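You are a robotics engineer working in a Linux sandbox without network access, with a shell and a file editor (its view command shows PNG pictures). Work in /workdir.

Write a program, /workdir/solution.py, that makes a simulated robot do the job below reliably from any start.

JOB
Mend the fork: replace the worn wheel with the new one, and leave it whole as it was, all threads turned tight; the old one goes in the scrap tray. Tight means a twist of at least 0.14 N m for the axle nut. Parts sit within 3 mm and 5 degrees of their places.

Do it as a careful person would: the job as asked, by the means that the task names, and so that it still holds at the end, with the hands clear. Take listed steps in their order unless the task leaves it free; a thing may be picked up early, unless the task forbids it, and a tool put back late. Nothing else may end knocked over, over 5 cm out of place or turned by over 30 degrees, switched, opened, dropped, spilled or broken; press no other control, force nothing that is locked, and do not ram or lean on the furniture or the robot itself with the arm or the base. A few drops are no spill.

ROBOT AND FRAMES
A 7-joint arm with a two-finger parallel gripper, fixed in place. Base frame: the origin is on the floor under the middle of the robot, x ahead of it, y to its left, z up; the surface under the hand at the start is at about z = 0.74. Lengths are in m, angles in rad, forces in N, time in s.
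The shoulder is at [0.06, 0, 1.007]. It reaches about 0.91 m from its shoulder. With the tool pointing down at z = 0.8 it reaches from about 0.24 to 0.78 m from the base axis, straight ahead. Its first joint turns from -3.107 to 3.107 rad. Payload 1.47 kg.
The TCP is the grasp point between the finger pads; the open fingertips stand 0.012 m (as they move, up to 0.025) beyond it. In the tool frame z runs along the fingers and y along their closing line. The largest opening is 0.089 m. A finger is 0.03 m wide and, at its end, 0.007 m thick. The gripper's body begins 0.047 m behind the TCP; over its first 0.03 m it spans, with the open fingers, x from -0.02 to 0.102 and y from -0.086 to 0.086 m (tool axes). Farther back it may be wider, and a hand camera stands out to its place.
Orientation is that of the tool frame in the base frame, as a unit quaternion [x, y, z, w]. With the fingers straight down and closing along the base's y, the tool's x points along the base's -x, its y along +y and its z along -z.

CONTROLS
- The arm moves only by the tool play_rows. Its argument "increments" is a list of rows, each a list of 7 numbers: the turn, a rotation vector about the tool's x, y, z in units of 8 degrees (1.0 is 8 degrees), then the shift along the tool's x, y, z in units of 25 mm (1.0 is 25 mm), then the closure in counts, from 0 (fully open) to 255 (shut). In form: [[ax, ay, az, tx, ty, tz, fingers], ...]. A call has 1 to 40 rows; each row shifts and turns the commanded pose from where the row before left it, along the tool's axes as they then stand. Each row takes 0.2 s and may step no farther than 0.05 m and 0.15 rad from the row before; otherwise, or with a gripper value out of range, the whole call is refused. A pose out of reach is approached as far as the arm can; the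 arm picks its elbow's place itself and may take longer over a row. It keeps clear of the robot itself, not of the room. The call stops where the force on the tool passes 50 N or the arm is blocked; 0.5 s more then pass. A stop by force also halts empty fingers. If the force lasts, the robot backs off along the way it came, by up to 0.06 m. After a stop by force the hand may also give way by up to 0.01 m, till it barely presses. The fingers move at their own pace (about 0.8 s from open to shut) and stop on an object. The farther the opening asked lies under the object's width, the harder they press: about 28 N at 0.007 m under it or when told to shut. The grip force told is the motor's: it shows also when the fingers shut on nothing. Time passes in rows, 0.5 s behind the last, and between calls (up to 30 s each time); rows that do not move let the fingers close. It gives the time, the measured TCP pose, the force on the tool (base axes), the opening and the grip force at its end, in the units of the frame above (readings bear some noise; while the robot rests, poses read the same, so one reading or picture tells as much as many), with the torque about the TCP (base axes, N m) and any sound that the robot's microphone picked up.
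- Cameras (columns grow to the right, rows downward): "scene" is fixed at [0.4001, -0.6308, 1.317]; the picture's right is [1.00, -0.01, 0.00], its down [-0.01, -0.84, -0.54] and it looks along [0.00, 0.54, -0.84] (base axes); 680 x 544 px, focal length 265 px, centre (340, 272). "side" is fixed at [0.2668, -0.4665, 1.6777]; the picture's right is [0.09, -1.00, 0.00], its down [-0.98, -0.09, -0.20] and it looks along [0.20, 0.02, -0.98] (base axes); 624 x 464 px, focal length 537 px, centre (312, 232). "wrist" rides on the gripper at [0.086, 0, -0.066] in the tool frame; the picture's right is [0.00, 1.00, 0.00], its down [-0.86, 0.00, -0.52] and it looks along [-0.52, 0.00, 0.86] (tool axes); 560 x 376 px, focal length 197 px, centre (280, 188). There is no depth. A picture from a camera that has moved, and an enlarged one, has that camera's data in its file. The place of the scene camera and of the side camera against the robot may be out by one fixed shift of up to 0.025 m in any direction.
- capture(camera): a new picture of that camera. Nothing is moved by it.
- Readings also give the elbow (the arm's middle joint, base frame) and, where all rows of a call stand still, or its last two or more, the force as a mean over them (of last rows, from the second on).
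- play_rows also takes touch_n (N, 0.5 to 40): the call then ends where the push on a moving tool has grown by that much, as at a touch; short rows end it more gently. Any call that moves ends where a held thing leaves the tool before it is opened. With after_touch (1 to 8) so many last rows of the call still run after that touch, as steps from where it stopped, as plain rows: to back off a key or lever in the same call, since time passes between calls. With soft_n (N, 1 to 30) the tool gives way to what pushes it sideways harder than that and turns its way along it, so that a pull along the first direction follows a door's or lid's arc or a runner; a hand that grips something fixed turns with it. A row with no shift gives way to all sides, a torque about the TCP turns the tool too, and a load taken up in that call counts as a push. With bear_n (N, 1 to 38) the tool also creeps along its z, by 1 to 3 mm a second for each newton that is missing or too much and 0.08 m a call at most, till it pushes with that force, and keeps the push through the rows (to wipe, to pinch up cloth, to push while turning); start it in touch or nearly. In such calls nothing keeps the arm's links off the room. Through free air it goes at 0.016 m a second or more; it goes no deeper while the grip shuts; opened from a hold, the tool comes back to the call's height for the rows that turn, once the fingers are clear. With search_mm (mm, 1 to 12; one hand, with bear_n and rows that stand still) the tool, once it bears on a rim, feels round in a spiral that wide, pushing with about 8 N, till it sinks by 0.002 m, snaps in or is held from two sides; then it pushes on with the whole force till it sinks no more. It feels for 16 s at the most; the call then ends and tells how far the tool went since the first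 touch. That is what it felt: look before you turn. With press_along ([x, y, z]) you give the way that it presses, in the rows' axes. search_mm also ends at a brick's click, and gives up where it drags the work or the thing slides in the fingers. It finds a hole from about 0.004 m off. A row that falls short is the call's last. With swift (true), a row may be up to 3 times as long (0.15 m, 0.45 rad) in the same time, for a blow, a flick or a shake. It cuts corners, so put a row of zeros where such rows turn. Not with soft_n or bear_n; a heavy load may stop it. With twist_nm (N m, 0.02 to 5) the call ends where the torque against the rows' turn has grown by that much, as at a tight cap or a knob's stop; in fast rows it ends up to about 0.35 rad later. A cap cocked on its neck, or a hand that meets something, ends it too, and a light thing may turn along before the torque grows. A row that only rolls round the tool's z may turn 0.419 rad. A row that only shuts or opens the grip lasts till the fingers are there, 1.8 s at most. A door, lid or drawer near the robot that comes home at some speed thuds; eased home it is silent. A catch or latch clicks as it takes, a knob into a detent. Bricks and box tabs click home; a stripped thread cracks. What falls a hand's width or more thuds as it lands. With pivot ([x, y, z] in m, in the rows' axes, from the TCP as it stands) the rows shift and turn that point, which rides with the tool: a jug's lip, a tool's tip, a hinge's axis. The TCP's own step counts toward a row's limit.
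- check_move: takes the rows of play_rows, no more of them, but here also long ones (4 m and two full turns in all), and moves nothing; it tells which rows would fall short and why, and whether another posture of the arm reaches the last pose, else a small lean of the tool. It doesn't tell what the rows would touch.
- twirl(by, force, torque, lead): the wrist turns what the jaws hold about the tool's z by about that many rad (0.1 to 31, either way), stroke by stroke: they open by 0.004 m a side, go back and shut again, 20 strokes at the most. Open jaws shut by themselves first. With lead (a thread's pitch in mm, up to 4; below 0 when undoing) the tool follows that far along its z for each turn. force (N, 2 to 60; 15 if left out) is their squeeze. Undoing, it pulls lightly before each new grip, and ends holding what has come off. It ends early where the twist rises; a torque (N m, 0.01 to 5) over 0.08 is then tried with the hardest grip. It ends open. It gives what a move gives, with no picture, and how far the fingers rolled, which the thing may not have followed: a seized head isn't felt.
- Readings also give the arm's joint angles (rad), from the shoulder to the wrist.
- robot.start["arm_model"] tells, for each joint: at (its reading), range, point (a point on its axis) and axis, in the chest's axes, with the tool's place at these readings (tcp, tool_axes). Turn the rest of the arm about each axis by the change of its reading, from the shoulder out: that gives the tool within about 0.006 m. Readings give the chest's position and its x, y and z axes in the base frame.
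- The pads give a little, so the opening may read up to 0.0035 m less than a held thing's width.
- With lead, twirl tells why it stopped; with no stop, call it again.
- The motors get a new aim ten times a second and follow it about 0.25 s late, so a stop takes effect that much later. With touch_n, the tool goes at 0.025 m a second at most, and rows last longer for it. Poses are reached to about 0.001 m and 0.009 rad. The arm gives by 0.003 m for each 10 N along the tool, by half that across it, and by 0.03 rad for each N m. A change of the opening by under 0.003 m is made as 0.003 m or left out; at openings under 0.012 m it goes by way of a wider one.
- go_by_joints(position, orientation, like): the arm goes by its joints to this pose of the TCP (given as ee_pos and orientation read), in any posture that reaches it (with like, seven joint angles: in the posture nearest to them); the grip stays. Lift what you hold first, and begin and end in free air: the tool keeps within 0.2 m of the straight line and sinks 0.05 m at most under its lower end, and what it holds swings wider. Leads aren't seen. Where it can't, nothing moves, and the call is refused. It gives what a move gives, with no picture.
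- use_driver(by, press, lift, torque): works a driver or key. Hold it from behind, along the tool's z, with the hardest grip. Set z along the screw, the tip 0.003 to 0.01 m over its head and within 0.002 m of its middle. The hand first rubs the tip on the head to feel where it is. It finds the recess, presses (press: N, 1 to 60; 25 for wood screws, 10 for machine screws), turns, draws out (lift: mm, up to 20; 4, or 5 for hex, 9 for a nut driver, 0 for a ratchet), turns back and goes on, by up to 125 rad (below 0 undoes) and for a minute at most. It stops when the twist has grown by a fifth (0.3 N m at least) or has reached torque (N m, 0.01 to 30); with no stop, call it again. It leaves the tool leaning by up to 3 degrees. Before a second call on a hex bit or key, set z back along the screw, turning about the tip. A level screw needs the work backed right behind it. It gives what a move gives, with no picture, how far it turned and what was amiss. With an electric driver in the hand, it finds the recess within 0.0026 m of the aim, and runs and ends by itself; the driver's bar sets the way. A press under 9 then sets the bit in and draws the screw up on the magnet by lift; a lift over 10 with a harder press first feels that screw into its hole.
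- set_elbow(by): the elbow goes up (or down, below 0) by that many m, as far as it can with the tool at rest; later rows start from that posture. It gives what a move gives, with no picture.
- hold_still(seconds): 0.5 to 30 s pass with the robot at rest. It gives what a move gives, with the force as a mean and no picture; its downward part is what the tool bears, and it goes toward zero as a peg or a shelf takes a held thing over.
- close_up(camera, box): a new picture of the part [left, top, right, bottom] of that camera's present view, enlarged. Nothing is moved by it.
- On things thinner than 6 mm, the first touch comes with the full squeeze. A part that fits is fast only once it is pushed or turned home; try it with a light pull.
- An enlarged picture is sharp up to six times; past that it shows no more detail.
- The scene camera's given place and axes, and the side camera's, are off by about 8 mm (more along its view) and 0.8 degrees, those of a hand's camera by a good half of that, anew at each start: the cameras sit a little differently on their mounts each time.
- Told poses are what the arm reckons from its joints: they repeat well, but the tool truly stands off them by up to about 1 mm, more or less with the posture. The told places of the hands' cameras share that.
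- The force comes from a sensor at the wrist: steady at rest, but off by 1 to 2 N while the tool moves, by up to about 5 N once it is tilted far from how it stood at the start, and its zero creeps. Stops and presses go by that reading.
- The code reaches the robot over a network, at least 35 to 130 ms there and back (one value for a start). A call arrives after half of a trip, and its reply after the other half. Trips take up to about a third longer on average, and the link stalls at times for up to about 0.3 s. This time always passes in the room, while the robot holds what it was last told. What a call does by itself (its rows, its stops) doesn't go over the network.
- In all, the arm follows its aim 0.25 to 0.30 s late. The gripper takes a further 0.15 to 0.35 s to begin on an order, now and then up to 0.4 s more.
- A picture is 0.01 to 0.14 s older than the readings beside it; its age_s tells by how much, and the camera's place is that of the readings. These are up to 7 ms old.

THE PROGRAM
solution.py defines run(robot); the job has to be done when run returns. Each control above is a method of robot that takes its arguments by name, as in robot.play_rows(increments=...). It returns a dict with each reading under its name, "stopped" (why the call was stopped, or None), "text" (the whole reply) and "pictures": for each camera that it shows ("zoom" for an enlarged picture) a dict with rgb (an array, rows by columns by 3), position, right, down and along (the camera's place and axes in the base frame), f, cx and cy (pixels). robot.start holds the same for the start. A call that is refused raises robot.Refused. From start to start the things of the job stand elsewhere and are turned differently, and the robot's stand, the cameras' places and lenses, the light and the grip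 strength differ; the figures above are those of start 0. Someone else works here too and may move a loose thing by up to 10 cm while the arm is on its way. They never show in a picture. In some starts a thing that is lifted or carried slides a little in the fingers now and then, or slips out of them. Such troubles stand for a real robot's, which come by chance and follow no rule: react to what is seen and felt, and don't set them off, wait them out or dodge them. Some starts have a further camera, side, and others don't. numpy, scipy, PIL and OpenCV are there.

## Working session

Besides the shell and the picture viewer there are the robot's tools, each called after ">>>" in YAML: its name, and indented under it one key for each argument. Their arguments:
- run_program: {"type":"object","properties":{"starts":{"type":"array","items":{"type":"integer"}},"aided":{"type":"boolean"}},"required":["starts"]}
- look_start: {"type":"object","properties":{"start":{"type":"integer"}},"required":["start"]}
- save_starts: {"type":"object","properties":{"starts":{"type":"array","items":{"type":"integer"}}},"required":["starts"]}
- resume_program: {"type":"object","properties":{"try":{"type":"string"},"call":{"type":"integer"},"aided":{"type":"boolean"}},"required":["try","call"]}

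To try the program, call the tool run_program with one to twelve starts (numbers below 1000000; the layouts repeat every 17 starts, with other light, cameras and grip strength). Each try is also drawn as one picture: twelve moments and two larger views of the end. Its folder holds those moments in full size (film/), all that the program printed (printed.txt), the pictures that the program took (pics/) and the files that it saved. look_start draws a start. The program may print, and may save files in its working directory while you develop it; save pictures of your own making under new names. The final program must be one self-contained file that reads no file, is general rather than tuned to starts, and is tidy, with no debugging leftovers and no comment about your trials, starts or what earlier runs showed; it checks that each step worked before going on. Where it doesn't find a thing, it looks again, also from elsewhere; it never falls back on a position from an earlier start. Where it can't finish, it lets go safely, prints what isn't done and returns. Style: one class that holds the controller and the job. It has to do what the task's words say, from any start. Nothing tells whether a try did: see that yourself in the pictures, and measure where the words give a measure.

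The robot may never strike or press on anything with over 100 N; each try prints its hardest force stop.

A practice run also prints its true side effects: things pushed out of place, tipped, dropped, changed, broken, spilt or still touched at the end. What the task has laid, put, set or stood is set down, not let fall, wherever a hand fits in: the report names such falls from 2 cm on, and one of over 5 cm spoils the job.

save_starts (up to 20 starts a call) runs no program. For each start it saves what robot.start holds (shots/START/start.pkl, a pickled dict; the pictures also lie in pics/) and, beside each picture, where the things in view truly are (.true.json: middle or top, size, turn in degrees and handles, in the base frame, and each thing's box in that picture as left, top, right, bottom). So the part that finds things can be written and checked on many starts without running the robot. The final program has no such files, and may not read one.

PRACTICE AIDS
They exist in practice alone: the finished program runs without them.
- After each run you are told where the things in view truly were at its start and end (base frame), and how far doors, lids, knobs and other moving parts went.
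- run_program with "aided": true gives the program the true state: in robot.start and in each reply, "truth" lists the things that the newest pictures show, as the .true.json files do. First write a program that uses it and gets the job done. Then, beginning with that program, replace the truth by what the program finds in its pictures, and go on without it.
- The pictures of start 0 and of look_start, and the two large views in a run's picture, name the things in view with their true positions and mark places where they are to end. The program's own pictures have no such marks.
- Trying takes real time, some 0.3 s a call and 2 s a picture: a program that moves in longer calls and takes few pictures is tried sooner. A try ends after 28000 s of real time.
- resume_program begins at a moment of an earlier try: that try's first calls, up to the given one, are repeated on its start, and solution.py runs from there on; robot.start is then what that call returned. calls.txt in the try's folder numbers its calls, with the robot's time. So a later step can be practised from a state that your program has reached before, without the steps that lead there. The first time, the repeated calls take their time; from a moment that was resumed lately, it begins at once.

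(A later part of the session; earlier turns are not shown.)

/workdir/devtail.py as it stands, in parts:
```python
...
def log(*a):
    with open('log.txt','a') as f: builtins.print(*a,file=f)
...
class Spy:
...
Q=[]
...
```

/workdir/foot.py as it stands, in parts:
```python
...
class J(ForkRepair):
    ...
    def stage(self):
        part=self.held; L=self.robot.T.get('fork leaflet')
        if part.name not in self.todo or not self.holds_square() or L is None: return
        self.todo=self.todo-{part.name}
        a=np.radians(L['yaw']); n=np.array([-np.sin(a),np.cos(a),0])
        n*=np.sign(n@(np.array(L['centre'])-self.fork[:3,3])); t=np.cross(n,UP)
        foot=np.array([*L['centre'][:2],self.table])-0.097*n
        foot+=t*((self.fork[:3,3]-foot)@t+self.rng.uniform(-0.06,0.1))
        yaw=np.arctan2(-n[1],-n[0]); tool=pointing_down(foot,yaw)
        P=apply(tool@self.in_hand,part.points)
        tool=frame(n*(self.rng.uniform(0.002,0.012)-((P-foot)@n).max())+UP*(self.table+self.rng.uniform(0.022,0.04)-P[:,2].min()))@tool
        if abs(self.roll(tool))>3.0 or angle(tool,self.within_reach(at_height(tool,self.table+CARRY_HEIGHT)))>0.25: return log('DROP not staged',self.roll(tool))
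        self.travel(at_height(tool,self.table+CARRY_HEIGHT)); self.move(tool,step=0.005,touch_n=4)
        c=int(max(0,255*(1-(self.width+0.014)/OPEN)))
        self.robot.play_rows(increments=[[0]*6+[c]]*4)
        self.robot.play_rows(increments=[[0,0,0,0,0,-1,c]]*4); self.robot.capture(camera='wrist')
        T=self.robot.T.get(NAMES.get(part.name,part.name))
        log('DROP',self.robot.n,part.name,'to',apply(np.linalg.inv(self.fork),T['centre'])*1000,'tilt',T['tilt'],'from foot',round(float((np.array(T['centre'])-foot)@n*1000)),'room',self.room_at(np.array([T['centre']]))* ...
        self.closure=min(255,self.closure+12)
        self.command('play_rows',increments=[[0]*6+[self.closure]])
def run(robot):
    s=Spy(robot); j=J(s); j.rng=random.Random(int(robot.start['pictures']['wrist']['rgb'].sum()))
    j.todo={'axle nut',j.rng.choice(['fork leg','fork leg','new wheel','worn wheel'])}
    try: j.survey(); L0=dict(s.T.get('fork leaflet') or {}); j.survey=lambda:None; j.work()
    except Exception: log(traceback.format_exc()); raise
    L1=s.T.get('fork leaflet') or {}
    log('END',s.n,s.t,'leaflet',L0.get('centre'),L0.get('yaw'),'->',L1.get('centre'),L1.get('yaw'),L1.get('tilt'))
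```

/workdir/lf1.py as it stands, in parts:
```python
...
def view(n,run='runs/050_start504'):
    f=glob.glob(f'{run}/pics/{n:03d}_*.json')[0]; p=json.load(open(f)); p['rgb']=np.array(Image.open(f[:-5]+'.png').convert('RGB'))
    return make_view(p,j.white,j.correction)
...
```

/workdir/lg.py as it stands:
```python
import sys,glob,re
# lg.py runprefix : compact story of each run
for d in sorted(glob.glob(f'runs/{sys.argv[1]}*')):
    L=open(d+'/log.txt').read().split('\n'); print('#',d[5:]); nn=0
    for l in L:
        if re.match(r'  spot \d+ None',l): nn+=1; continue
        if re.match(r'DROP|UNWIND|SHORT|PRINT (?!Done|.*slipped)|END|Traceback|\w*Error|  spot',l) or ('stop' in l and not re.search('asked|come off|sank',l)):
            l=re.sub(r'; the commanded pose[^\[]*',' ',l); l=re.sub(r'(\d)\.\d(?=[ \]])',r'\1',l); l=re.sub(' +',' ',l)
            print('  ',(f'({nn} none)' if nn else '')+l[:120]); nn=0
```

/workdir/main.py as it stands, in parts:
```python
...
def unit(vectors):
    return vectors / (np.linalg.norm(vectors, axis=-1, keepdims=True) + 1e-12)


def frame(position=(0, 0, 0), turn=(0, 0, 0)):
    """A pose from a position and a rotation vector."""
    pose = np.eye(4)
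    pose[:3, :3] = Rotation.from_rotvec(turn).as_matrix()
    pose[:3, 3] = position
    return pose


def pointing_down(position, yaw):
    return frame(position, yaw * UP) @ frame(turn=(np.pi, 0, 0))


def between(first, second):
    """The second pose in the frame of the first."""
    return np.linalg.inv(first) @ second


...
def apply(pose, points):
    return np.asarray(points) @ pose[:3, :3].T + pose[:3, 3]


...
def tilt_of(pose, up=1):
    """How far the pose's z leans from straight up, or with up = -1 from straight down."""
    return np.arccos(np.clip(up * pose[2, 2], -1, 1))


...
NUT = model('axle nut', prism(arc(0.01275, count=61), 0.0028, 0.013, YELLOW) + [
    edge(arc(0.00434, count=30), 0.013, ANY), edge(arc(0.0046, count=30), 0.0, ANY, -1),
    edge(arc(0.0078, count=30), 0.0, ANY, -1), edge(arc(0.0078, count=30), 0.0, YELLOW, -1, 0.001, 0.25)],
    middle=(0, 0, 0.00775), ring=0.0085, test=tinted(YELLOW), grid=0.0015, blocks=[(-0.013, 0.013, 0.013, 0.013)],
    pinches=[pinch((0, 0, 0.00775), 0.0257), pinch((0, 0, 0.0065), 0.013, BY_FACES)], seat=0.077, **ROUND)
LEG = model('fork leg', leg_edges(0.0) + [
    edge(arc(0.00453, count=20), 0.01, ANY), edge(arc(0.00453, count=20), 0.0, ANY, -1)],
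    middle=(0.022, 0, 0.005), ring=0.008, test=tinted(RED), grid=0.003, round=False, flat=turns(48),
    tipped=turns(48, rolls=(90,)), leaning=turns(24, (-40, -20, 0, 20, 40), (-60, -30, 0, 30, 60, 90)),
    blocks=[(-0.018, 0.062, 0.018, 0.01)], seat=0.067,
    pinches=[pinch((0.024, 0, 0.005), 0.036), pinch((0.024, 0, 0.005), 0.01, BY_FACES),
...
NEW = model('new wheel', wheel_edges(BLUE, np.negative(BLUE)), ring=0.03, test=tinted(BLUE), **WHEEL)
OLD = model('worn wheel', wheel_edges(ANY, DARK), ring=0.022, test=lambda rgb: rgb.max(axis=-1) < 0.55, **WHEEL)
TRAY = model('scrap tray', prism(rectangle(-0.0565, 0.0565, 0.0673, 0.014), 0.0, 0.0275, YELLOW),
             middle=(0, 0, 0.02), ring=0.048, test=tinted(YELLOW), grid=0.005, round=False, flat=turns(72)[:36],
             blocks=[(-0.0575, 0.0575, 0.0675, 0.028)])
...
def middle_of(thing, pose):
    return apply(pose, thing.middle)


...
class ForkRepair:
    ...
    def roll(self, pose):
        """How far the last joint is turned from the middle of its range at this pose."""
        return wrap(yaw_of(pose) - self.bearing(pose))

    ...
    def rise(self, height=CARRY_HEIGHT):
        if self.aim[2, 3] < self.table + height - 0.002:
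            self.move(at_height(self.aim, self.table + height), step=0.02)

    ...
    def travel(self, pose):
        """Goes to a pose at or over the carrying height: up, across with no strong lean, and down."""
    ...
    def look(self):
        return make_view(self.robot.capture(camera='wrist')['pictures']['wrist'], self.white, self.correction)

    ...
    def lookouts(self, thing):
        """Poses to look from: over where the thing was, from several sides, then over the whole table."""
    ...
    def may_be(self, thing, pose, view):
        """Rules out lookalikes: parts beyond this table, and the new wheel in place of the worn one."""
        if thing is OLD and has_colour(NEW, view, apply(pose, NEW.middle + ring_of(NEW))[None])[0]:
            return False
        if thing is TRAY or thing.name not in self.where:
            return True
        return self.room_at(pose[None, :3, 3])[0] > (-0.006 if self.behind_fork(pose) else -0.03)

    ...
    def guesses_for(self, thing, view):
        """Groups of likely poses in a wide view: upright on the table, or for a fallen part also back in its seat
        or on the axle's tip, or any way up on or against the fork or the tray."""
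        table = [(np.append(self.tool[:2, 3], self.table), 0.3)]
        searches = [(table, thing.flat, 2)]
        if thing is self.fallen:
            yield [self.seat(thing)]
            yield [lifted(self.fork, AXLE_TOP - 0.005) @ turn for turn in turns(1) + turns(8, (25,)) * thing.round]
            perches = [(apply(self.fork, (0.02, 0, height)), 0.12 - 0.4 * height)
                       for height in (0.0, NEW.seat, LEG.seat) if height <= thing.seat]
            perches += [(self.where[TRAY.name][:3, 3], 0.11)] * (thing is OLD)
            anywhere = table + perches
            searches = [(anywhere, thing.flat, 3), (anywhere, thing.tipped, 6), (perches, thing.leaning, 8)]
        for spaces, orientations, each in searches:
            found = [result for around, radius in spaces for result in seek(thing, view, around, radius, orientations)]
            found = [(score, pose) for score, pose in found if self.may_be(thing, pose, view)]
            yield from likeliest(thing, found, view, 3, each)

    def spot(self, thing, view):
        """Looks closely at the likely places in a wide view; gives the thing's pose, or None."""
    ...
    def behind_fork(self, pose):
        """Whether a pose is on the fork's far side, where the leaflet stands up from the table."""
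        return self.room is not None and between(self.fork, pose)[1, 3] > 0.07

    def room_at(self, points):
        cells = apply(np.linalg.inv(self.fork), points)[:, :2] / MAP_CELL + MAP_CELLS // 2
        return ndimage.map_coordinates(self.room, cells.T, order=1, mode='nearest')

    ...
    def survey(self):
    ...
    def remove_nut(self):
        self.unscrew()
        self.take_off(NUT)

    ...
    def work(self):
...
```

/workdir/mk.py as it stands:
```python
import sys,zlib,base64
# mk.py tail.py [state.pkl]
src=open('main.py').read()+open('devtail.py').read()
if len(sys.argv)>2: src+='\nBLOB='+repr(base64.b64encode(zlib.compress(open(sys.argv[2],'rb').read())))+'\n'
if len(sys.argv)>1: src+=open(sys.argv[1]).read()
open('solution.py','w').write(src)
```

```bash
cd /workdir && cp main_v7.py solution.py && python lg.py 053
```

```text
# 053_start0
   DROP 34 axle nut to [ 21. 224 8] tilt 27 from foot -9 room [-8]
   SHORT 36 row 6 (row 6: the arm is stretched; short by 0.001 m and 0.052 rad)
   SHORT 37 row 1 (row 1: the arm is stretched; short by 0.001 m and 0.105 rad)
   (1 none)SHORT 44 row 1 (row 1: the arm is stretched; short by 0.002 m and 0.052 rad)
   SHORT 45 row 1 (row 1: the arm is stretched; short by 0.001 m and 0.07 rad)
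   (2 none)SHORT 62 row 5 (row 5: the arm is stretched; short by 0.001 m and 0.105 rad)
   SHORT 63 row 1 (row 1: the arm is stretched; short by 0.001 m and 0.087 rad)
   (1 none)SHORT 71 row 1 (row 1: the arm is stretched; short by 0.002 m and 0.052 rad)
   SHORT 72 row 1 (row 1: the arm is stretched; short by 0.001 m and 0.087 rad)
   (11 none)PRINT For now, the axle nut was not found.
   DROP 185 fork leg to [-17 175 4] tilt 0 from foot -53 room [40]
    spot 195 [-19. 153 -0. ] y80 t0 cpu0.8
   (3 none)SHORT 288 row 5 (row 5: the arm is stretched; short by 0.001 m and 0.087 rad)
   SHORT 289 row 1 (row 1: the arm is stretched; short by 0.001 m and 0.087 rad)
   (2 none)SHORT 310 row 6 (row 6: the arm is stretched; short by 0.001 m and 0.122 rad)
   SHORT 311 row 1 (row 1: the arm is stretched; short by 0.002 m and 0.052 rad)
   (10 none)PRINT Stopped: the axle nut was not found. Not done: put the worn wheel in the scrap tray; fit the new wheel; put the fo
   END 412 670 leaflet [0.803, -0.428, 0.873] -85 -> [0.803, -0.428, 0.873] -85 0
# 053_start1
   DROP 34 axle nut to [-56 202 9. ] tilt 22 from foot -9 room [3]
    spot 44 [-56 204 3] y89 t22 cpu0.6
    spot 125 [-115 -166 0] y89 t0 cpu0.1
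   DROP 141 new wheel to [ 10 182 27. ] tilt 16 from foot -30 room [23]
    spot 151 [ 11 188 10] y89 t16 cpu0.4
   SHORT 153 row 18 (row 18: the arm is stretched; short by 0.002 m and 0.07 rad)
   SHORT 154 row 3 (row 3: the arm is stretched; short by 0.003 m and 0.122 rad)
   END 235 740 leaflet [0.781, -0.459, 0.873] -89 -> [0.783, -0.459, 0.873] -89 0
# 053_start2
   DROP 32 axle nut to [-44 102 10] tilt 36 from foot -6 room [-1]
    spot 49 [-43 105 5] y-94 t37 cpu3.9
   DROP not staged 3.129441871460177
   END 223 675 leaflet [0.581, 0.513, 0.873] -46 -> [0.584, 0.515, 0.873] -47 0
# 053_start3
   DROP not staged -2.7230093989708806
   DROP not staged -2.634849375456624
    spot 120 [ -16 -207 -0. ] y6 t0 cpu0.3
    stop 131 play_rows None stopped in row 4: the held thing left the tool [0.3325, 0.4084, 0.8738] [-0.1, 0.4, 0]
    spot 138 [ -13 -170 -0. ] y6 t0 cpu0.4
   END 200 642 leaflet [0.382, 0.839, 0.873] 3 -> [0.382, 0.839, 0.873] 3 0
# 053_start4
   DROP not staged -3.084345511167794
   DROP not staged -3.087770566931651
   END 172 625 leaflet [0.343, 0.789, 0.873] -8 -> [0.343, 0.789, 0.873] -8 0
# 053_start5
   SHORT 30 row 19 (row 19: the arm is stretched; short by 0.003 m and 0.07 rad)
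   SHORT 32 row 3 (row 3: the arm is stretched; short by 0.004 m and 0.07 rad)
   DROP 36 axle nut to [-43 169 10. ] tilt 35 from foot -4 room [3]
   SHORT 38 row 7 (row 7: the arm is stretched; short by 0.002 m and 0.122 rad)
   SHORT 39 row 1 (row 1: the arm is stretched; short by 0.001 m and 0.105 rad)
   (1 none)SHORT 47 row 1 (row 1: the arm is stretched; short by 0.002 m and 0.087 rad)
   SHORT 48 row 1 (row 1: the arm is stretched; short by 0.002 m and 0.087 rad)
   (1 none) spot 65 [-45 174 0. ] y-0 t0 cpu1.4
    spot 91 [-44 172 3] y0 t25 cpu3.6
   SHORT 93 row 10 (row 10: the arm is stretched; short by 0.002 m and 0.105 rad)
   SHORT 94 row 1 (row 1: the arm is stretched; short by 0.001 m and 0.122 rad)
   SHORT 95 row 1 (row 1: the arm is stretched; short by 0.004 m and 0.122 rad)
   SHORT 96 row 1 (row 1: the arm is stretched; short by 0.004 m and 0.105 rad)
    spot 109 [-45. 173. 3] y-179 t27 cpu1.8
    spot 127 [-44 172 4. ] y0 t20 cpu0.6
    stop 157 play_rows 15 stopped in row 7: the held thing left the tool [0.4428, 0.5197, 0.8629] [-0.1, 0.2, 0]
    spot 170 [-0 0 67] y0 t0 cpu17.7
    stop 181 play_rows 8 stopped in row 8: the held thing left the tool [0.4301, 0.5547, 0.8749] [-0.2, 0.0, -0]
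    spot 194 [ 6 67 8] y-39 t29 cpu10.9
    spot 213 [ 6 67 8] y-39 t29 cpu11.6
    spot 226 [ 6 68 8] y-39 t22 cpu1.4
    spot 241 [ 6 68 8. ] y-38 t23 cpu1.3
    spot 261 [ 5 68 8] y-39 t28 cpu9.5
    stop 274 play_rows 5 stopped in row 10: the held thing left the tool [0.3253, 0.4136, 0.8617] [-0.1, -0.3, 0]
   (2 none) spot 302 [-103 -81 -0. ] y-9 t0 cpu0.5
    spot 353 [229 -46 4] y-0 t0 cpu0.4
    spot 367 [-104 -175 0] y-0 t0 cpu0.1
   END 453 934 leaflet [0.491, 0.814, 0.873] 11 -> [0.491, 0.819, 0.873] 10 0
# 053_start6
   DROP not staged -2.899509027386248
   DROP not staged -2.909131586462803
   END 170 592 leaflet [0.185, 0.912, 0.873] 10 -> [0.185, 0.912, 0.873] 10 0
# 053_start7
   DROP 34 axle nut to [ 72 162 13] tilt 57 from foot -3 room [-4]
   (3 none)SHORT 73 row 5 (row 5: the arm is stretched; short by 0.002 m and 0.07 rad)
   SHORT 74 row 1 (row 1: the arm is stretched; short by 0.003 m and 0.07 rad)
   (3 none)SHORT 114 row 9 (row 9: the arm is stretched; short by 0.011 m and 0.122 rad)
   SHORT 115 row 2 (row 2: the arm is stretched; short by 0.01 m and 0.122 rad)
   (3 none) spot 149 [ 77 164 2] y-87 t21 cpu2.8
   SHORT 158 row 4 (row 4: the arm is stretched; short by 0.003 m and 0.105 rad)
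   SHORT 159 row 1 (row 1: the arm is stretched; short by 0.002 m and 0.052 rad)
    spot 172 [ 73. 162 6] y90 t4 cpu4.0
   SHORT 184 row 5 (row 5: the arm is stretched; short by 0.001 m and 0.087 rad)
   SHORT 185 row 1 (row 1: the arm is stretched; short by 0.002 m and 0.105 rad)
    spot 199 [ 74. 165 4] y90 t4 cpu4.1
   SHORT 211 row 3 (row 3: the arm is stretched; short by 0.001 m and 0.105 rad)
   SHORT 212 row 1 (row 1: the arm is stretched; short by 0.001 m and 0.105 rad)
   (1 none)SHORT 220 row 1 (row 1: the arm is stretched; short by 0.001 m and 0.122 rad)
   SHORT 221 row 1 (row 1: the arm is stretched; short by 0.002 m and 0.105 rad)
   (1 none)SHORT 231 row 3 (row 3: the arm is stretched; short by 0.002 m and 0.052 rad)
   SHORT 232 row 1 (row 1: the arm is stretched; short by 0.003 m and 0.052 rad)
   (1 none)SHORT 244 row 6 (row 6: the arm is stretched; short by 0.004 m and 0.105 rad)
   SHORT 245 row 1 (row 1: the arm is stretched; short by 0.004 m and 0.105 rad)
    spot 258 [ 74. 165 2] y90 t5 cpu4.6
   SHORT 266 row 8 (row 8: the arm is stretched; short by 0.001 m and 0.087 rad)
   SHORT 267 row 1 (row 1: the arm is stretched; short by 0.001 m and 0.087 rad)
    spot 281 [ 73 165 3] y90 t5 cpu4.8
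   SHORT 289 row 7 (row 7: the arm is stretched; short by 0.001 m and 0.087 rad)
   SHORT 290 row 1 (row 1: the arm is stretched; short by 0.001 m and 0.087 rad)
    spot 303 [ 75 165 1] y89 t9 cpu4.7
   DROP 359 fork leg to [ 23 119 5] tilt 0 from foot -54 room [32]
    spot 369 [24 97. 0. ] y88 t0 cpu1.2
    spot 386 [75 85 0. ] y93 t0 cpu1.1
   END 540 1046 leaflet [0.783, 0.464, 0.873] -91 -> [0.79, 0.464, 0.873] -90 0
```

```bash
cd /workdir && python - <<'E'
s=open('main.py').read()
def rep(a,b):
    global s
    assert s.count(a)==1,a; s=s.replace(a,b)
rep("return self.room_at(pose[None, :3, 3])[0] > (-0.006 if self.behind_fork(pose) else -0.03)",
    "return self.room_at(pose[None, :3, 3])[0] > (-0.018 if self.behind_fork(pose) else -0.03)")
rep('''        or on the axle's tip, or any way up on or against the fork or the tray."""''',
    '''        or on the axle's tip, or any way up on or against the fork or the tray. The nut may lean on anything."""''')
rep('''            searches = [(anywhere, thing.flat, 3), (anywhere, thing.tipped, 6), (perches, thing.leaning, 8)]
''','''            searches = [(anywhere, thing.flat, 3), (anywhere, thing.tipped, 6),
                        (anywhere if thing is NUT else perches, thing.leaning, 8)]
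''')
open('main.py','w').write(s)
E
cat > ghost.py <<'E'

# ---- practice harness: searches with the real parts ruled out; every find is a false one
class J(ForkRepair):
    def may_be(self,thing,pose,view):
        if self.hide:
            m=middle_of(thing,pose); eye=view.pose[:3,3]
            real=middle_of(thing,self.real[thing.name])
            if np.linalg.norm(np.cross(real-eye,unit(m-eye)))<0.06: return False
        return super().may_be(thing,pose,view)
    def confirm(self,thing,pose):
        r=super().confirm(thing,pose); log('DROP confirm',thing.name,between(self.fork,pose)[:3,3]*1000,'room',self.room_at(pose[None,:3,3])*1000,'PASSED' if r is not None else 'rejected'); return r
def run(robot):
    s=Spy(robot); j=J(s); j.hide=False; j.survey(); j.hide=True; j.real=dict(j.where)
    L=s.T['fork leaflet']; y=apply(np.linalg.inv(j.fork),L['centre'])[1]-0.097
    for thing in (NUT,LEG,NEW):
        j.fallen=thing
        for k,(x,yy) in enumerate(((0,0),(0.02,y-0.04))):
            j.where[thing.name]=j.fork@frame((x,yy,0))
            for lookout in list(j.lookouts(thing))[:(9,4)[k]:(2,1)[k]]:
                j.travel(lookout); p=j.spot(thing,j.look())
                if p is not None: log('DROP FALSE',s.n,thing.name,between(j.fork,p)[:3,3]*1000,np.degrees(tilt_of(p)),'room',j.room_at(p[None,:3,3])*1000,Q[-1:])
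        j.where[thing.name]=j.real[thing.name]
    log('END',s.n,s.t,time.process_time())
E
python mk.py ghost.py && echo built
```

```text
built
```

>>> run_program:
  starts: [0,2,4,7,9,11]
  aided: true

```text
start 0: the program ran to its end; ended at 412 s after 216 calls; force stops 0; side effects: none; picture: runs/054_start0/film.png
truly, at the start (base frame, m): new wheel middle [0.554, -0.235, 0.757], turned -13.0 degrees; red fork leg middle [0.47, -0.392, 0.812], turned -90.0 degrees; axle nut middle [0.47, -0.37, 0.824], turned -90.0 degrees; worn wheel middle [0.47, -0.37, 0.789], turned -90.0 degrees; scrap tray top [0.435, -0.581, 0.744], turned -68.0 degrees; scrap tray middle [0.435, -0.581, 0.754], turned -68.0 degrees
truly, at the end (base frame, m): new wheel middle [0.554, -0.235, 0.757], turned -13.0 degrees; red fork leg middle [0.47, -0.392, 0.812], turned -90.0 degrees; axle nut middle [0.47, -0.37, 0.824], turned -90.0 degrees; worn wheel middle [0.47, -0.37, 0.789], turned -90.0 degrees; scrap tray top [0.435, -0.581, 0.744], turned -68.0 degrees; fork leaflet middle [0.803, -0.428, 0.873], turned -85.0 degrees; scrap tray middle [0.435, -0.581, 0.754], turned -68.0 degrees

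start 2: the program ran to its end; ended at 394 s after 229 calls; force stops 0; side effects: none; picture: runs/054_start2/film.png
truly, at the start (base frame, m): new wheel middle [0.267, 0.523, 0.757], turned 92.0 degrees; red fork leg middle [0.397, 0.409, 0.812], turned -45.0 degrees; axle nut middle [0.382, 0.424, 0.824], turned -45.0 degrees; worn wheel middle [0.382, 0.424, 0.789], turned -45.0 degrees; scrap tray top [0.49, 0.231, 0.744], turned -48.0 degrees; scrap tray middle [0.49, 0.231, 0.754], turned -48.0 degrees; fork leaflet middle [0.581, 0.513, 0.873], turned -46.0 degrees
truly, at the end (base frame, m): new wheel middle [0.267, 0.523, 0.757], turned 92.0 degrees; red fork leg middle [0.397, 0.409, 0.812], turned -45.0 degrees; axle nut middle [0.382, 0.424, 0.824], turned -45.0 degrees; worn wheel middle [0.382, 0.424, 0.789], turned -45.0 degrees; scrap tray top [0.49, 0.231, 0.744], turned -48.0 degrees; fork leaflet middle [0.581, 0.513, 0.873], turned -46.0 degrees; scrap tray middle [0.49, 0.231, 0.754], turned -48.0 degrees; roller bearing middle [0.117, 0.654, 0.744], turned 116.0 degrees

start 4: the program ran to its end; ended at 491 s after 219 calls; force stops 0; side effects: none; picture: runs/054_start4/film.png
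truly, at the start (base frame, m): new wheel middle [0.105, 0.603, 0.757], turned 10.0 degrees; red fork leg middle [0.242, 0.52, 0.812], turned 0.0 degrees; axle nut middle [0.22, 0.52, 0.824], turned 0.0 degrees; worn wheel middle [0.22, 0.52, 0.789], turned 0.0 degrees; scrap tray top [0.396, 0.478, 0.744], turned -5.0 degrees; scrap tray middle [0.396, 0.478, 0.754], turned -5.0 degrees
truly, at the end (base frame, m): new wheel middle [0.105, 0.603, 0.757], turned 10.0 degrees; red fork leg middle [0.242, 0.52, 0.812], turned 0.0 degrees; axle nut middle [0.22, 0.52, 0.824], turned 0.0 degrees; worn wheel middle [0.22, 0.52, 0.789], turned 0.0 degrees; scrap tray top [0.396, 0.478, 0.744], turned -5.0 degrees; fork leaflet middle [0.343, 0.789, 0.873], turned -8.0 degrees; scrap tray middle [0.396, 0.478, 0.754], turned -5.0 degrees; roller bearing middle [-0.13, 0.495, 0.744], turned 161.0 degrees

start 7: the program ran to its end; ended at 418 s after 225 calls; force stops 0; side effects: none; picture: runs/054_start7/film.png
truly, at the start (base frame, m): new wheel middle [0.37, 0.482, 0.757], turned -19.0 degrees; red fork leg middle [0.52, 0.458, 0.812], turned -90.0 degrees; axle nut middle [0.52, 0.48, 0.824], turned -90.0 degrees; worn wheel middle [0.52, 0.48, 0.789], turned -90.0 degrees; scrap tray top [0.524, 0.275, 0.744], turned -116.0 degrees; scrap tray middle [0.524, 0.275, 0.754], turned -116.0 degrees
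truly, at the end (base frame, m): new wheel middle [0.37, 0.482, 0.757], turned -19.0 degrees; red fork leg middle [0.52, 0.458, 0.812], turned -90.0 degrees; axle nut middle [0.52, 0.48, 0.824], turned -90.0 degrees; worn wheel middle [0.52, 0.48, 0.789], turned -90.0 degrees; scrap tray top [0.524, 0.275, 0.744], turned -116.0 degrees; fork leaflet middle [0.783, 0.464, 0.873], turned -91.0 degrees; scrap tray middle [0.524, 0.275, 0.754], turned -116.0 degrees; roller bearing middle [0.495, 0.83, 0.744], turned 71.0 degrees

start 9: the program ran to its end; ended at 415 s after 240 calls; force stops 0; side effects: none; picture: runs/054_start9/film.png
truly, at the start (base frame, m): new wheel middle [0.361, -0.262, 0.757], turned 125.0 degrees; red fork leg middle [0.47, -0.392, 0.812], turned -90.0 degrees; axle nut middle [0.47, -0.37, 0.824], turned -90.0 degrees; worn wheel middle [0.47, -0.37, 0.789], turned -90.0 degrees; scrap tray top [0.558, -0.556, 0.744], turned -67.0 degrees; shaft nut middle [0.36, -0.015, 0.747], turned -90.0 degrees
truly, at the end (base frame, m): new wheel middle [0.361, -0.262, 0.757], turned 125.0 degrees; red fork leg middle [0.47, -0.392, 0.812], turned -90.0 degrees; axle nut middle [0.47, -0.37, 0.824], turned -90.0 degrees; worn wheel middle [0.47, -0.37, 0.789], turned -90.0 degrees; scrap tray top [0.558, -0.556, 0.744], turned -67.0 degrees; fork leaflet middle [0.805, -0.436, 0.873], turned -91.0 degrees; scrap tray middle [0.558, -0.556, 0.754], turned -67.0 degrees

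start 11: the program ran to its end; ended at 381 s after 191 calls; force stops 0; side effects: none; picture: runs/054_start11/film.png
truly, at the start (base frame, m): new wheel middle [0.159, 0.579, 0.757], turned -13.0 degrees; red fork leg middle [0.327, 0.55, 0.812], turned -45.0 degrees; axle nut middle [0.311, 0.566, 0.824], turned -45.0 degrees; worn wheel middle [0.311, 0.566, 0.789], turned -45.0 degrees; scrap tray top [0.449, 0.386, 0.744], turned -77.0 degrees; scrap tray middle [0.449, 0.386, 0.754], turned -77.0 degrees
truly, at the end (base frame, m): new wheel middle [0.159, 0.579, 0.757], turned -13.0 degrees; red fork leg middle [0.327, 0.55, 0.812], turned -45.0 degrees; axle nut middle [0.311, 0.566, 0.824], turned -45.0 degrees; worn wheel middle [0.311, 0.566, 0.789], turned -45.0 degrees; scrap tray top [0.449, 0.386, 0.744], turned -77.0 degrees; fork leaflet middle [0.549, 0.738, 0.873], turned -59.0 degrees; scrap tray middle [0.449, 0.386, 0.754], turned -77.0 degrees
```

```bash
cd /workdir && cp main_v7.py solution.py && python lg.py 054 | grep -v SHORT
```

```text
# 054_start0
   (6 none)DROP confirm axle nut [-122 254 20] room [-10] rejected
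   (1 none)END 216 412 173.640567644
# 054_start11
   (1 none)END 191 379 179.948777042
# 054_start2
   (6 none)DROP confirm axle nut [-106 144 19. ] room [-17] rejected
   (4 none)DROP confirm fork leg [ 35 42. 117] room [48] rejected
   (17 none)END 229 393 221.04204837
# 054_start4
   (4 none)DROP confirm axle nut [113 -31 12] room [37] PASSED
    spot 78 [129 -33. 16] y0 t109 cpu8.3
   DROP FALSE 78 axle nut [129 -33. 16] 109.55203148148479 room [43] [np.float64(0.6593516702368841)]
   (22 none)END 219 490 248.614090411
# 054_start7
   (2 none)END 225 417 232.593542812
# 054_start9
   (6 none)DROP confirm axle nut [-123 276 16] room [-8] rejected
   (1 none)END 240 414 193.967613639
```

```bash
cd /workdir && python - <<'E'
s=open('main.py').read()
def rep(a,b):
    global s
    assert s.count(a)==1,a; s=s.replace(a,b)
rep('''        or on the axle's tip, or any way up on or against the fork or the tray. The nut may lean on anything."""''',
    '''        or on the axle's tip, or any way up on or against the fork, the tray or the leaflet."""''')
rep('''            searches = [(anywhere, thing.flat, 3), (anywhere, thing.tipped, 6),
                        (anywhere if thing is NUT else perches, thing.leaning, 8)]
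''','''            searches = [(anywhere, thing.flat, 3), (anywhere, thing.tipped, 6), (perches, thing.leaning, 8)]
''')
rep('''            perches += [(self.where[TRAY.name][:3, 3], 0.11)] * (thing is OLD)
''','''            perches += [(self.where[TRAY.name][:3, 3], 0.11)] * (thing is OLD)
            perches += [(apply(self.fork, (0, 0.19, 0)), 0.15)] * (thing is NUT)
''')
open('main.py','w').write(s)
s=open('foot.py').read()
rep("yaw=np.arctan2(-n[1],-n[0]); tool=pointing_down(foot,yaw)",
    "yaw=np.arctan2(-n[1],-n[0]); r=self.roll(pointing_down(foot,yaw)); tool=pointing_down(foot,yaw+np.clip(r,-2.7,2.7)-r)")
rep(">0.25: return",">0.4: return")
rep("j.todo={'axle nut',j.rng.choice(['fork leg','fork leg','new wheel','worn wheel'])}","j.todo={'axle nut'}")
rep("j.survey=lambda:None; j.work()","j.remove_nut(); log('DROP strays',[p.name for p in j.strays]); j.rise(0.3); j.look()")
open('foot.py','w').write(s)
E
diff main_v7.py main.py; python mk.py foot.py && echo built
```

```text
714c714
<         return self.room_at(pose[None, :3, 3])[0] > (0.01 if self.behind_fork(pose) else -0.03)
---
>         return self.room_at(pose[None, :3, 3])[0] > (-0.018 if self.behind_fork(pose) else -0.03)
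723c723
<         or on the axle's tip, or any way up on or against the fork or the tray."""
---
>         or on the axle's tip, or any way up on or against the fork, the tray or the leaflet."""
731a732
>             perches += [(apply(self.fork, (0, 0.19, 0)), 0.15)] * (thing is NUT)
built
```

>>> run_program:
  starts: [0,4,5,7,8,9,10,11,12,13]
  aided: true

```text
start 0: the program ran to its end; ended at 368 s after 90 calls; force stops 0; side effects: none; picture: runs/055_start0/film.png
truly, at the start (base frame, m): new wheel middle [0.554, -0.235, 0.757], turned -13.0 degrees; red fork leg middle [0.47, -0.392, 0.812], turned -90.0 degrees; axle nut middle [0.47, -0.37, 0.824], turned -90.0 degrees; worn wheel middle [0.47, -0.37, 0.789], turned -90.0 degrees; scrap tray top [0.435, -0.581, 0.744], turned -68.0 degrees; scrap tray middle [0.435, -0.581, 0.754], turned -68.0 degrees
truly, at the end (base frame, m): new wheel middle [0.554, -0.235, 0.757], turned -13.0 degrees; red fork leg middle [0.47, -0.392, 0.812], turned -90.0 degrees; axle nut middle [0.457, -0.259, 0.747], turned 161.0 degrees; worn wheel middle [0.47, -0.37, 0.789], turned -90.0 degrees; scrap tray top [0.435, -0.581, 0.744], turned -68.0 degrees; roller bearing middle [0.445, -0.02, 0.744], turned 71.0 degrees; shaft nut middle [0.36, -0.015, 0.747], turned -90.0 degrees; orange star wheel middle [0.495, 0.055, 0.747], turned 2.0 degrees; scrap tray middle [0.435, -0.581, 0.754], turned -68.0 degrees; fork leaflet middle [0.805, -0.429, 0.873], turned -85.0 degrees; belt pulley middle [0.375, 0.065, 0.748], turned -90.0 degrees
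Trying again: the axle nut slipped out of the fingers.

start 4: the program ran to its end; ended at 352 s after 83 calls; force stops 0; side effects: none; picture: runs/055_start4/film.png
truly, at the start (base frame, m): new wheel middle [0.105, 0.603, 0.757], turned 10.0 degrees; red fork leg middle [0.242, 0.52, 0.812], turned 0.0 degrees; axle nut middle [0.22, 0.52, 0.824], turned 0.0 degrees; worn wheel middle [0.22, 0.52, 0.789], turned 0.0 degrees; scrap tray top [0.396, 0.478, 0.744], turned -5.0 degrees; scrap tray middle [0.396, 0.478, 0.754], turned -5.0 degrees
truly, at the end (base frame, m): new wheel middle [0.105, 0.603, 0.757], turned 10.0 degrees; red fork leg middle [0.242, 0.52, 0.812], turned 0.0 degrees; axle nut middle [0.109, 0.505, 0.747], turned 174.0 degrees; worn wheel middle [0.22, 0.52, 0.789], turned 0.0 degrees; scrap tray top [0.396, 0.478, 0.744], turned -5.0 degrees; roller bearing middle [-0.13, 0.495, 0.744], turned 161.0 degrees; shaft nut middle [-0.135, 0.41, 0.747], turned 0.0 degrees; scrap tray middle [0.396, 0.478, 0.754], turned -5.0 degrees; fork leaflet middle [0.343, 0.789, 0.873], turned -8.0 degrees; orange star wheel middle [-0.205, 0.545, 0.747], turned 92.0 degrees; belt pulley middle [-0.215, 0.425, 0.748], turned 0.0 degrees
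Trying again: the axle nut slipped out of the fingers.

start 5: the program ran to its end; ended at 381 s after 110 calls; force stops 0; side effects: none; picture: runs/055_start5/film.png
truly, at the start (base frame, m): new wheel middle [0.226, 0.336, 0.757], turned -55.0 degrees; red fork leg middle [0.442, 0.52, 0.812], turned 0.0 degrees; axle nut middle [0.42, 0.52, 0.824], turned 0.0 degrees; worn wheel middle [0.42, 0.52, 0.789], turned 0.0 degrees; scrap tray top [0.648, 0.471, 0.744], turned 8.0 degrees; scrap tray middle [0.648, 0.471, 0.754], turned 8.0 degrees; shaft nut middle [0.065, 0.41, 0.747], turned 0.0 degrees
truly, at the end (base frame, m): new wheel middle [0.226, 0.336, 0.757], turned -55.0 degrees; red fork leg middle [0.442, 0.52, 0.812], turned 0.0 degrees; axle nut middle [0.311, 0.519, 0.747], turned -22.0 degrees; worn wheel middle [0.42, 0.52, 0.789], turned 0.0 degrees; scrap tray top [0.648, 0.471, 0.744], turned 8.0 degrees; roller bearing middle [0.07, 0.495, 0.744], turned 161.0 degrees; shaft nut middle [0.065, 0.41, 0.747], turned 0.0 degrees; fork leaflet middle [0.491, 0.814, 0.873], turned 11.0 degrees; scrap tray middle [0.648, 0.471, 0.754], turned 8.0 degrees
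Trying again: the axle nut slipped out of the fingers.

start 7: the program ran to its end; ended at 392 s after 114 calls; force stops 0; side effects: none; picture: runs/055_start7/film.png
truly, at the start (base frame, m): new wheel middle [0.37, 0.482, 0.757], turned -19.0 degrees; red fork leg middle [0.52, 0.458, 0.812], turned -90.0 degrees; axle nut middle [0.52, 0.48, 0.824], turned -90.0 degrees; worn wheel middle [0.52, 0.48, 0.789], turned -90.0 degrees; scrap tray top [0.524, 0.275, 0.744], turned -116.0 degrees; scrap tray middle [0.524, 0.275, 0.754], turned -116.0 degrees
truly, at the end (base frame, m): new wheel middle [0.37, 0.482, 0.757], turned -19.0 degrees; red fork leg middle [0.52, 0.458, 0.812], turned -90.0 degrees; axle nut middle [0.415, 0.575, 0.747], turned 61.0 degrees; worn wheel middle [0.52, 0.48, 0.789], turned -90.0 degrees; scrap tray top [0.524, 0.275, 0.744], turned -116.0 degrees; shaft nut middle [0.41, 0.835, 0.747], turned -90.0 degrees; roller bearing middle [0.495, 0.83, 0.744], turned 71.0 degrees; scrap tray middle [0.524, 0.275, 0.754], turned -116.0 degrees; fork leaflet middle [0.785, 0.463, 0.873], turned -91.0 degrees; belt pulley middle [0.425, 0.915, 0.748], turned -90.0 degrees
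Trying again: the axle nut slipped out of the fingers.

start 8: the program ran to its end; ended at 347 s after 87 calls; force stops 0; side effects: none; picture: runs/055_start8/film.png
truly, at the start (base frame, m): new wheel middle [0.257, 0.345, 0.757], turned 131.0 degrees; red fork leg middle [0.468, 0.338, 0.812], turned -45.0 degrees; axle nut middle [0.453, 0.354, 0.824], turned -45.0 degrees; worn wheel middle [0.453, 0.354, 0.789], turned -45.0 degrees; scrap tray top [0.607, 0.202, 0.744], turned -45.0 degrees; scrap tray middle [0.607, 0.202, 0.754], turned -45.0 degrees
truly, at the end (base frame, m): new wheel middle [0.257, 0.345, 0.757], turned 131.0 degrees; red fork leg middle [0.468, 0.338, 0.812], turned -45.0 degrees; axle nut middle [0.376, 0.433, 0.747], turned 119.0 degrees; worn wheel middle [0.453, 0.354, 0.789], turned -45.0 degrees; scrap tray top [0.607, 0.202, 0.744], turned -45.0 degrees; roller bearing middle [0.187, 0.583, 0.744], turned 116.0 degrees; shaft nut middle [0.124, 0.527, 0.747], turned -45.0 degrees; orange star wheel middle [0.17, 0.672, 0.747], turned 47.0 degrees; scrap tray middle [0.607, 0.202, 0.754], turned -45.0 degrees; belt pulley middle [0.078, 0.594, 0.748], turned -45.0 degrees; fork leaflet middle [0.767, 0.502, 0.873], turned -47.0 degrees
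Trying again: the axle nut slipped out of the fingers.

start 9: the program ran to its end; ended at 353 s after 85 calls; force stops 0; side effects: none; picture: runs/055_start9/film.png
truly, at the start (base frame, m): new wheel middle [0.361, -0.262, 0.757], turned 125.0 degrees; red fork leg middle [0.47, -0.392, 0.812], turned -90.0 degrees; axle nut middle [0.47, -0.37, 0.824], turned -90.0 degrees; worn wheel middle [0.47, -0.37, 0.789], turned -90.0 degrees; scrap tray top [0.558, -0.556, 0.744], turned -67.0 degrees; shaft nut middle [0.36, -0.015, 0.747], turned -90.0 degrees
truly, at the end (base frame, m): new wheel middle [0.361, -0.262, 0.757], turned 125.0 degrees; red fork leg middle [0.47, -0.392, 0.812], turned -90.0 degrees; axle nut middle [0.471, -0.26, 0.747], turned -116.0 degrees; worn wheel middle [0.47, -0.37, 0.789], turned -90.0 degrees; scrap tray top [0.558, -0.556, 0.744], turned -67.0 degrees; roller bearing middle [0.445, -0.02, 0.744], turned 71.0 degrees; shaft nut middle [0.36, -0.015, 0.747], turned -90.0 degrees; scrap tray middle [0.558, -0.556, 0.754], turned -67.0 degrees; orange star wheel middle [0.495, 0.055, 0.747], turned 2.0 degrees; fork leaflet middle [0.805, -0.436, 0.873], turned -91.0 degrees; belt pulley middle [0.375, 0.065, 0.748], turned -90.0 degrees
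Trying again: the axle nut slipped out of the fingers.

start 10: the program ran to its end; ended at 336 s after 81 calls; force stops 0; side effects: none; picture: runs/055_start10/film.png
truly, at the start (base frame, m): new wheel middle [0.312, 0.526, 0.757], turned 164.0 degrees; red fork leg middle [0.47, 0.408, 0.812], turned -90.0 degrees; axle nut middle [0.47, 0.43, 0.824], turned -90.0 degrees; worn wheel middle [0.47, 0.43, 0.789], turned -90.0 degrees; scrap tray top [0.409, 0.226, 0.744], turned -103.0 degrees; scrap tray middle [0.409, 0.226, 0.754], turned -103.0 degrees
truly, at the end (base frame, m): new wheel middle [0.312, 0.526, 0.757], turned 164.0 degrees; red fork leg middle [0.47, 0.408, 0.812], turned -90.0 degrees; axle nut middle [0.471, 0.541, 0.747], turned -49.0 degrees; worn wheel middle [0.47, 0.43, 0.789], turned -90.0 degrees; scrap tray top [0.409, 0.226, 0.744], turned -103.0 degrees; roller bearing middle [0.445, 0.78, 0.744], turned 71.0 degrees; fork leaflet middle [0.692, 0.297, 0.873], turned -80.0 degrees; shaft nut middle [0.36, 0.785, 0.747], turned -90.0 degrees; orange star wheel middle [0.495, 0.855, 0.747], turned 2.0 degrees; scrap tray middle [0.409, 0.226, 0.754], turned -103.0 degrees; belt pulley middle [0.375, 0.865, 0.748], turned -90.0 degrees
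Trying again: the axle nut slipped out of the fingers.
Trying again: the axle nut slipped out of the fingers.

start 11: the program ran to its end; ended at 266 s after 36 calls; force stops 0; side effects: none; picture: runs/055_start11/film.png
truly, at the start (base frame, m): new wheel middle [0.159, 0.579, 0.757], turned -13.0 degrees; red fork leg middle [0.327, 0.55, 0.812], turned -45.0 degrees; axle nut middle [0.311, 0.566, 0.824], turned -45.0 degrees; worn wheel middle [0.311, 0.566, 0.789], turned -45.0 degrees; scrap tray top [0.449, 0.386, 0.744], turned -77.0 degrees; scrap tray middle [0.449, 0.386, 0.754], turned -77.0 degrees
truly, at the end (base frame, m): new wheel middle [0.159, 0.579, 0.757], turned -13.0 degrees; red fork leg middle [0.327, 0.55, 0.812], turned -45.0 degrees; axle nut middle [0.234, 0.644, 0.747], turned -54.0 degrees; worn wheel middle [0.311, 0.566, 0.789], turned -45.0 degrees; scrap tray top [0.449, 0.386, 0.744], turned -77.0 degrees; roller bearing middle [0.046, 0.795, 0.744], turned 116.0 degrees; fork leaflet middle [0.549, 0.738, 0.873], turned -59.0 degrees; shaft nut middle [-0.018, 0.739, 0.747], turned -45.0 degrees; orange star wheel middle [0.028, 0.884, 0.747], turned 47.0 degrees; scrap tray middle [0.449, 0.386, 0.754], turned -77.0 degrees; belt pulley middle [-0.064, 0.806, 0.748], turned -45.0 degrees

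start 12: the program ran to its end; ended at 274 s after 38 calls; force stops 0; side effects: none; picture: runs/055_start12/film.png
truly, at the start (base frame, m): new wheel middle [0.448, -0.337, 0.757], turned 153.0 degrees; red fork leg middle [0.52, -0.492, 0.812], turned -90.0 degrees; axle nut middle [0.52, -0.47, 0.824], turned -90.0 degrees; worn wheel middle [0.52, -0.47, 0.789], turned -90.0 degrees; scrap tray top [0.399, -0.631, 0.744], turned -58.0 degrees; scrap tray middle [0.399, -0.631, 0.754], turned -58.0 degrees; shaft nut middle [0.41, -0.115, 0.747], turned -90.0 degrees
truly, at the end (base frame, m): new wheel middle [0.448, -0.337, 0.757], turned 153.0 degrees; red fork leg middle [0.52, -0.492, 0.812], turned -90.0 degrees; axle nut middle [0.549, -0.359, 0.747], turned -97.0 degrees; worn wheel middle [0.52, -0.47, 0.789], turned -90.0 degrees; scrap tray top [0.399, -0.631, 0.744], turned -58.0 degrees; fork leaflet middle [0.784, -0.534, 0.873], turned -108.0 degrees; roller bearing middle [0.495, -0.12, 0.744], turned 71.0 degrees; shaft nut middle [0.41, -0.115, 0.747], turned -90.0 degrees; scrap tray middle [0.399, -0.631, 0.754], turned -58.0 degrees; orange star wheel middle [0.545, -0.045, 0.747], turned 2.0 degrees

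start 13: the program ran to its end; ended at 501 s after 198 calls; force stops 0; side effects: none; picture: runs/055_start13/film.png
truly, at the start (base frame, m): new wheel middle [0.551, 0.223, 0.757], turned 42.0 degrees; red fork leg middle [0.716, 0.161, 0.812], turned -45.0 degrees; axle nut middle [0.7, 0.177, 0.824], turned -45.0 degrees; worn wheel middle [0.7, 0.177, 0.789], turned -45.0 degrees; scrap tray top [0.742, -0.041, 0.744], turned -59.0 degrees; scrap tray middle [0.742, -0.041, 0.754], turned -59.0 degrees
truly, at the end (base frame, m): new wheel middle [0.551, 0.223, 0.757], turned 42.0 degrees; red fork leg middle [0.715, 0.161, 0.812], turned -45.0 degrees; axle nut middle [0.654, 0.287, 0.747], turned -114.0 degrees; worn wheel middle [0.7, 0.177, 0.789], turned -45.0 degrees; scrap tray top [0.742, -0.041, 0.744], turned -59.0 degrees; roller bearing middle [0.435, 0.407, 0.744], turned 116.0 degrees; fork leaflet middle [0.986, 0.32, 0.873], turned -33.0 degrees; shaft nut middle [0.371, 0.35, 0.747], turned -45.0 degrees; orange star wheel middle [0.417, 0.495, 0.747], turned 47.0 degrees; scrap tray middle [0.742, -0.041, 0.754], turned -59.0 degrees
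Trying again: the axle nut slipped out of the fingers.
```

```bash
cd /workdir && cp main_v7.py solution.py && python lg.py 055 | grep -v SHORT
```

```text
# 055_start0
   DROP 34 axle nut to [ 7 228 12] tilt 57 from foot -3 room [-5]
    spot 48 [ 7 232 9] y-72 t56 cpu2.7
   DROP strays []
   END 90 367 leaflet [0.803, -0.428, 0.873] -85 -> [0.805, -0.429, 0.873] -85 0
# 055_start10
   DROP 32 axle nut to [-68 77 8. ] tilt 0 from foot -11 room [19]
    spot 42 [-68 77 -0. ] y89 t0 cpu0.8
    stop 55 play_rows 5 stopped in row 26: the held thing left the tool [0.4698, 0.5387, 0.7814] [-0.3, -0.1, 0]
    spot 62 [-112 -0 0. ] y89 t0 cpu0.6
   DROP strays []
   END 81 336 leaflet [0.692, 0.297, 0.873] -80 -> [0.692, 0.297, 0.873] -80 0
# 055_start11
   DROP not staged 2.618917323659714
   DROP strays []
   END 36 265 leaflet [0.549, 0.738, 0.873] -59 -> [0.549, 0.738, 0.873] -59 0
# 055_start12
   DROP not staged -2.696217922702915
   DROP strays []
   END 38 273 leaflet [0.784, -0.534, 0.873] -108 -> [0.784, -0.534, 0.873] -108 0
# 055_start13
   UNWIND 2 was 1.42 [0.084, 0.01, -0.14, 1.674, 0.003, 1.459, -0.002]
   DROP 37 axle nut to [-29 157 6] tilt 180 from foot -10 room [3]
    spot 46 [-26 160 13. ] y45 t180 cpu0.8
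    spot 72 [-28 158 14] y86 t176 cpu3.6
    spot 95 [-29. 158 13] y64 t176 cpu4.5
    spot 123 [ -54 -126 13] y45 t180 cpu0.6
    spot 154 [ -35 -124. 12] y-0 t90 cpu2.4
    spot 179 [ -82 -150 0. ] y45 t0 cpu0.6
   DROP strays []
   END 198 500 leaflet [0.982, 0.317, 0.873] -32 -> [0.986, 0.32, 0.873] -33 0
# 055_start4
   DROP 33 axle nut to [ 74 167 9] tilt 25 from foot -10 room [-4]
    spot 43 [ 75 171 3] y-0 t25 cpu0.7
   DROP strays []
   END 83 351 leaflet [0.343, 0.789, 0.873] -8 -> [0.343, 0.789, 0.873] -8 0
# 055_start5
    stop 28 play_rows 8 stopped in row 24: the held thing left the tool [0.376, 0.6132, 0.8745] [-0.1, -0.4, -0]
    spot 35 [-84 54 14] y-0 t180 cpu0.8
    spot 66 [ -35 -123 13] y-179 t90 cpu1.8
    spot 91 [ -4 -133 0] y-0 t0 cpu0.6
   DROP strays []
   END 110 381 leaflet [0.491, 0.814, 0.873] 11 -> [0.491, 0.814, 0.873] 11 0
# 055_start7
   DROP 34 axle nut to [ 83 161 12. ] tilt 53 from foot -4 room [-7]
    spot 50 [ 84 166 8] y-90 t53 cpu5.5
    spot 74 [ 84 166 8] y-90 t53 cpu4.6
   DROP strays []
   END 114 392 leaflet [0.783, 0.464, 0.873] -91 -> [0.785, 0.463, 0.873] -91 0
# 055_start8
   DROP 32 axle nut to [-38 224 10] tilt 31 from foot -5 room [-4.]
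    spot 48 [-36 227 4] y-58 t30 cpu5.1
   DROP strays []
   END 87 347 leaflet [0.765, 0.5, 0.873] -46 -> [0.767, 0.502, 0.873] -47 0
# 055_start9
   DROP 32 axle nut to [-20 231 10] tilt 31 from foot -7 room [-2]
    spot 46 [-21 235 4] y-148 t31 cpu2.8
   DROP strays []
   END 85 352 leaflet [0.805, -0.436, 0.873] -91 -> [0.805, -0.436, 0.873] -91 0
```

```bash
cd /workdir && cp main.py main_v8.py && cp main.py solution.py && awk 'length>120' solution.py | wc -l && python -m pyflakes solution.py 2>&1 | head; sed -n 706,742p solution.py
```

```text
0
python3.13: No module named pyflakes
                yield pointing_down(place, bearing + roll)

    def may_be(self, thing, pose, view):
        """Rules out lookalikes: parts beyond this table, and the new wheel in place of the worn one."""
        if thing is OLD and has_colour(NEW, view, apply(pose, NEW.middle + ring_of(NEW))[None])[0]:
            return False
        if thing is TRAY or thing.name not in self.where:
            return True
        return self.room_at(pose[None, :3, 3])[0] > (-0.018 if self.behind_fork(pose) else -0.03)

    def has_room(self, thing, pose):
        """Rules out poses that reach into the table or, for round parts, into the fork."""
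        points = apply(lifted(pose, 0.006), thing.points)
        return points[:, 2].min() > self.table and (not thing.round or gap_to(FORK, self.fork, points) > -0.006)

    def guesses_for(self, thing, view):
        """Groups of likely poses in a wide view: upright on the table, or for a fallen part also back in its seat
        or on the axle's tip, or any way up on or against the fork, the tray or the leaflet."""
        table = [(np.append(self.tool[:2, 3], self.table), 0.3)]
        searches = [(table, thing.flat, 2)]
        if thing is self.fallen:
            yield [self.seat(thing)]
            yield [lifted(self.fork, AXLE_TOP - 0.005) @ turn for turn in turns(1) + turns(8, (25,)) * thing.round]
            perches = [(apply(self.fork, (0.02, 0, height)), 0.12 - 0.4 * height)
                       for height in (0.0, NEW.seat, LEG.seat) if height <= thing.seat]
            perches += [(self.where[TRAY.name][:3, 3], 0.11)] * (thing is OLD)
            perches += [(apply(self.fork, (0, 0.19, 0)), 0.15)] * (thing is NUT)
            anywhere = table + perches
            searches = [(anywhere, thing.flat, 3), (anywhere, thing.tipped, 6), (perches, thing.leaning, 8)]
        for spaces, orientations, each in searches:
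            found = [result for around, radius in spaces for result in seek(thing, view, around, radius, orientations)]
            found = [(score, pose) for score, pose in found if self.may_be(thing, pose, view)]
            yield from likeliest(thing, found, view, 3, each)

    def spot(self, thing, view):
        """Looks closely at the likely places in a wide view; gives the thing's pose, or None."""
        best = SimpleNamespace(quality=0.0, evidence=-np.inf)
```

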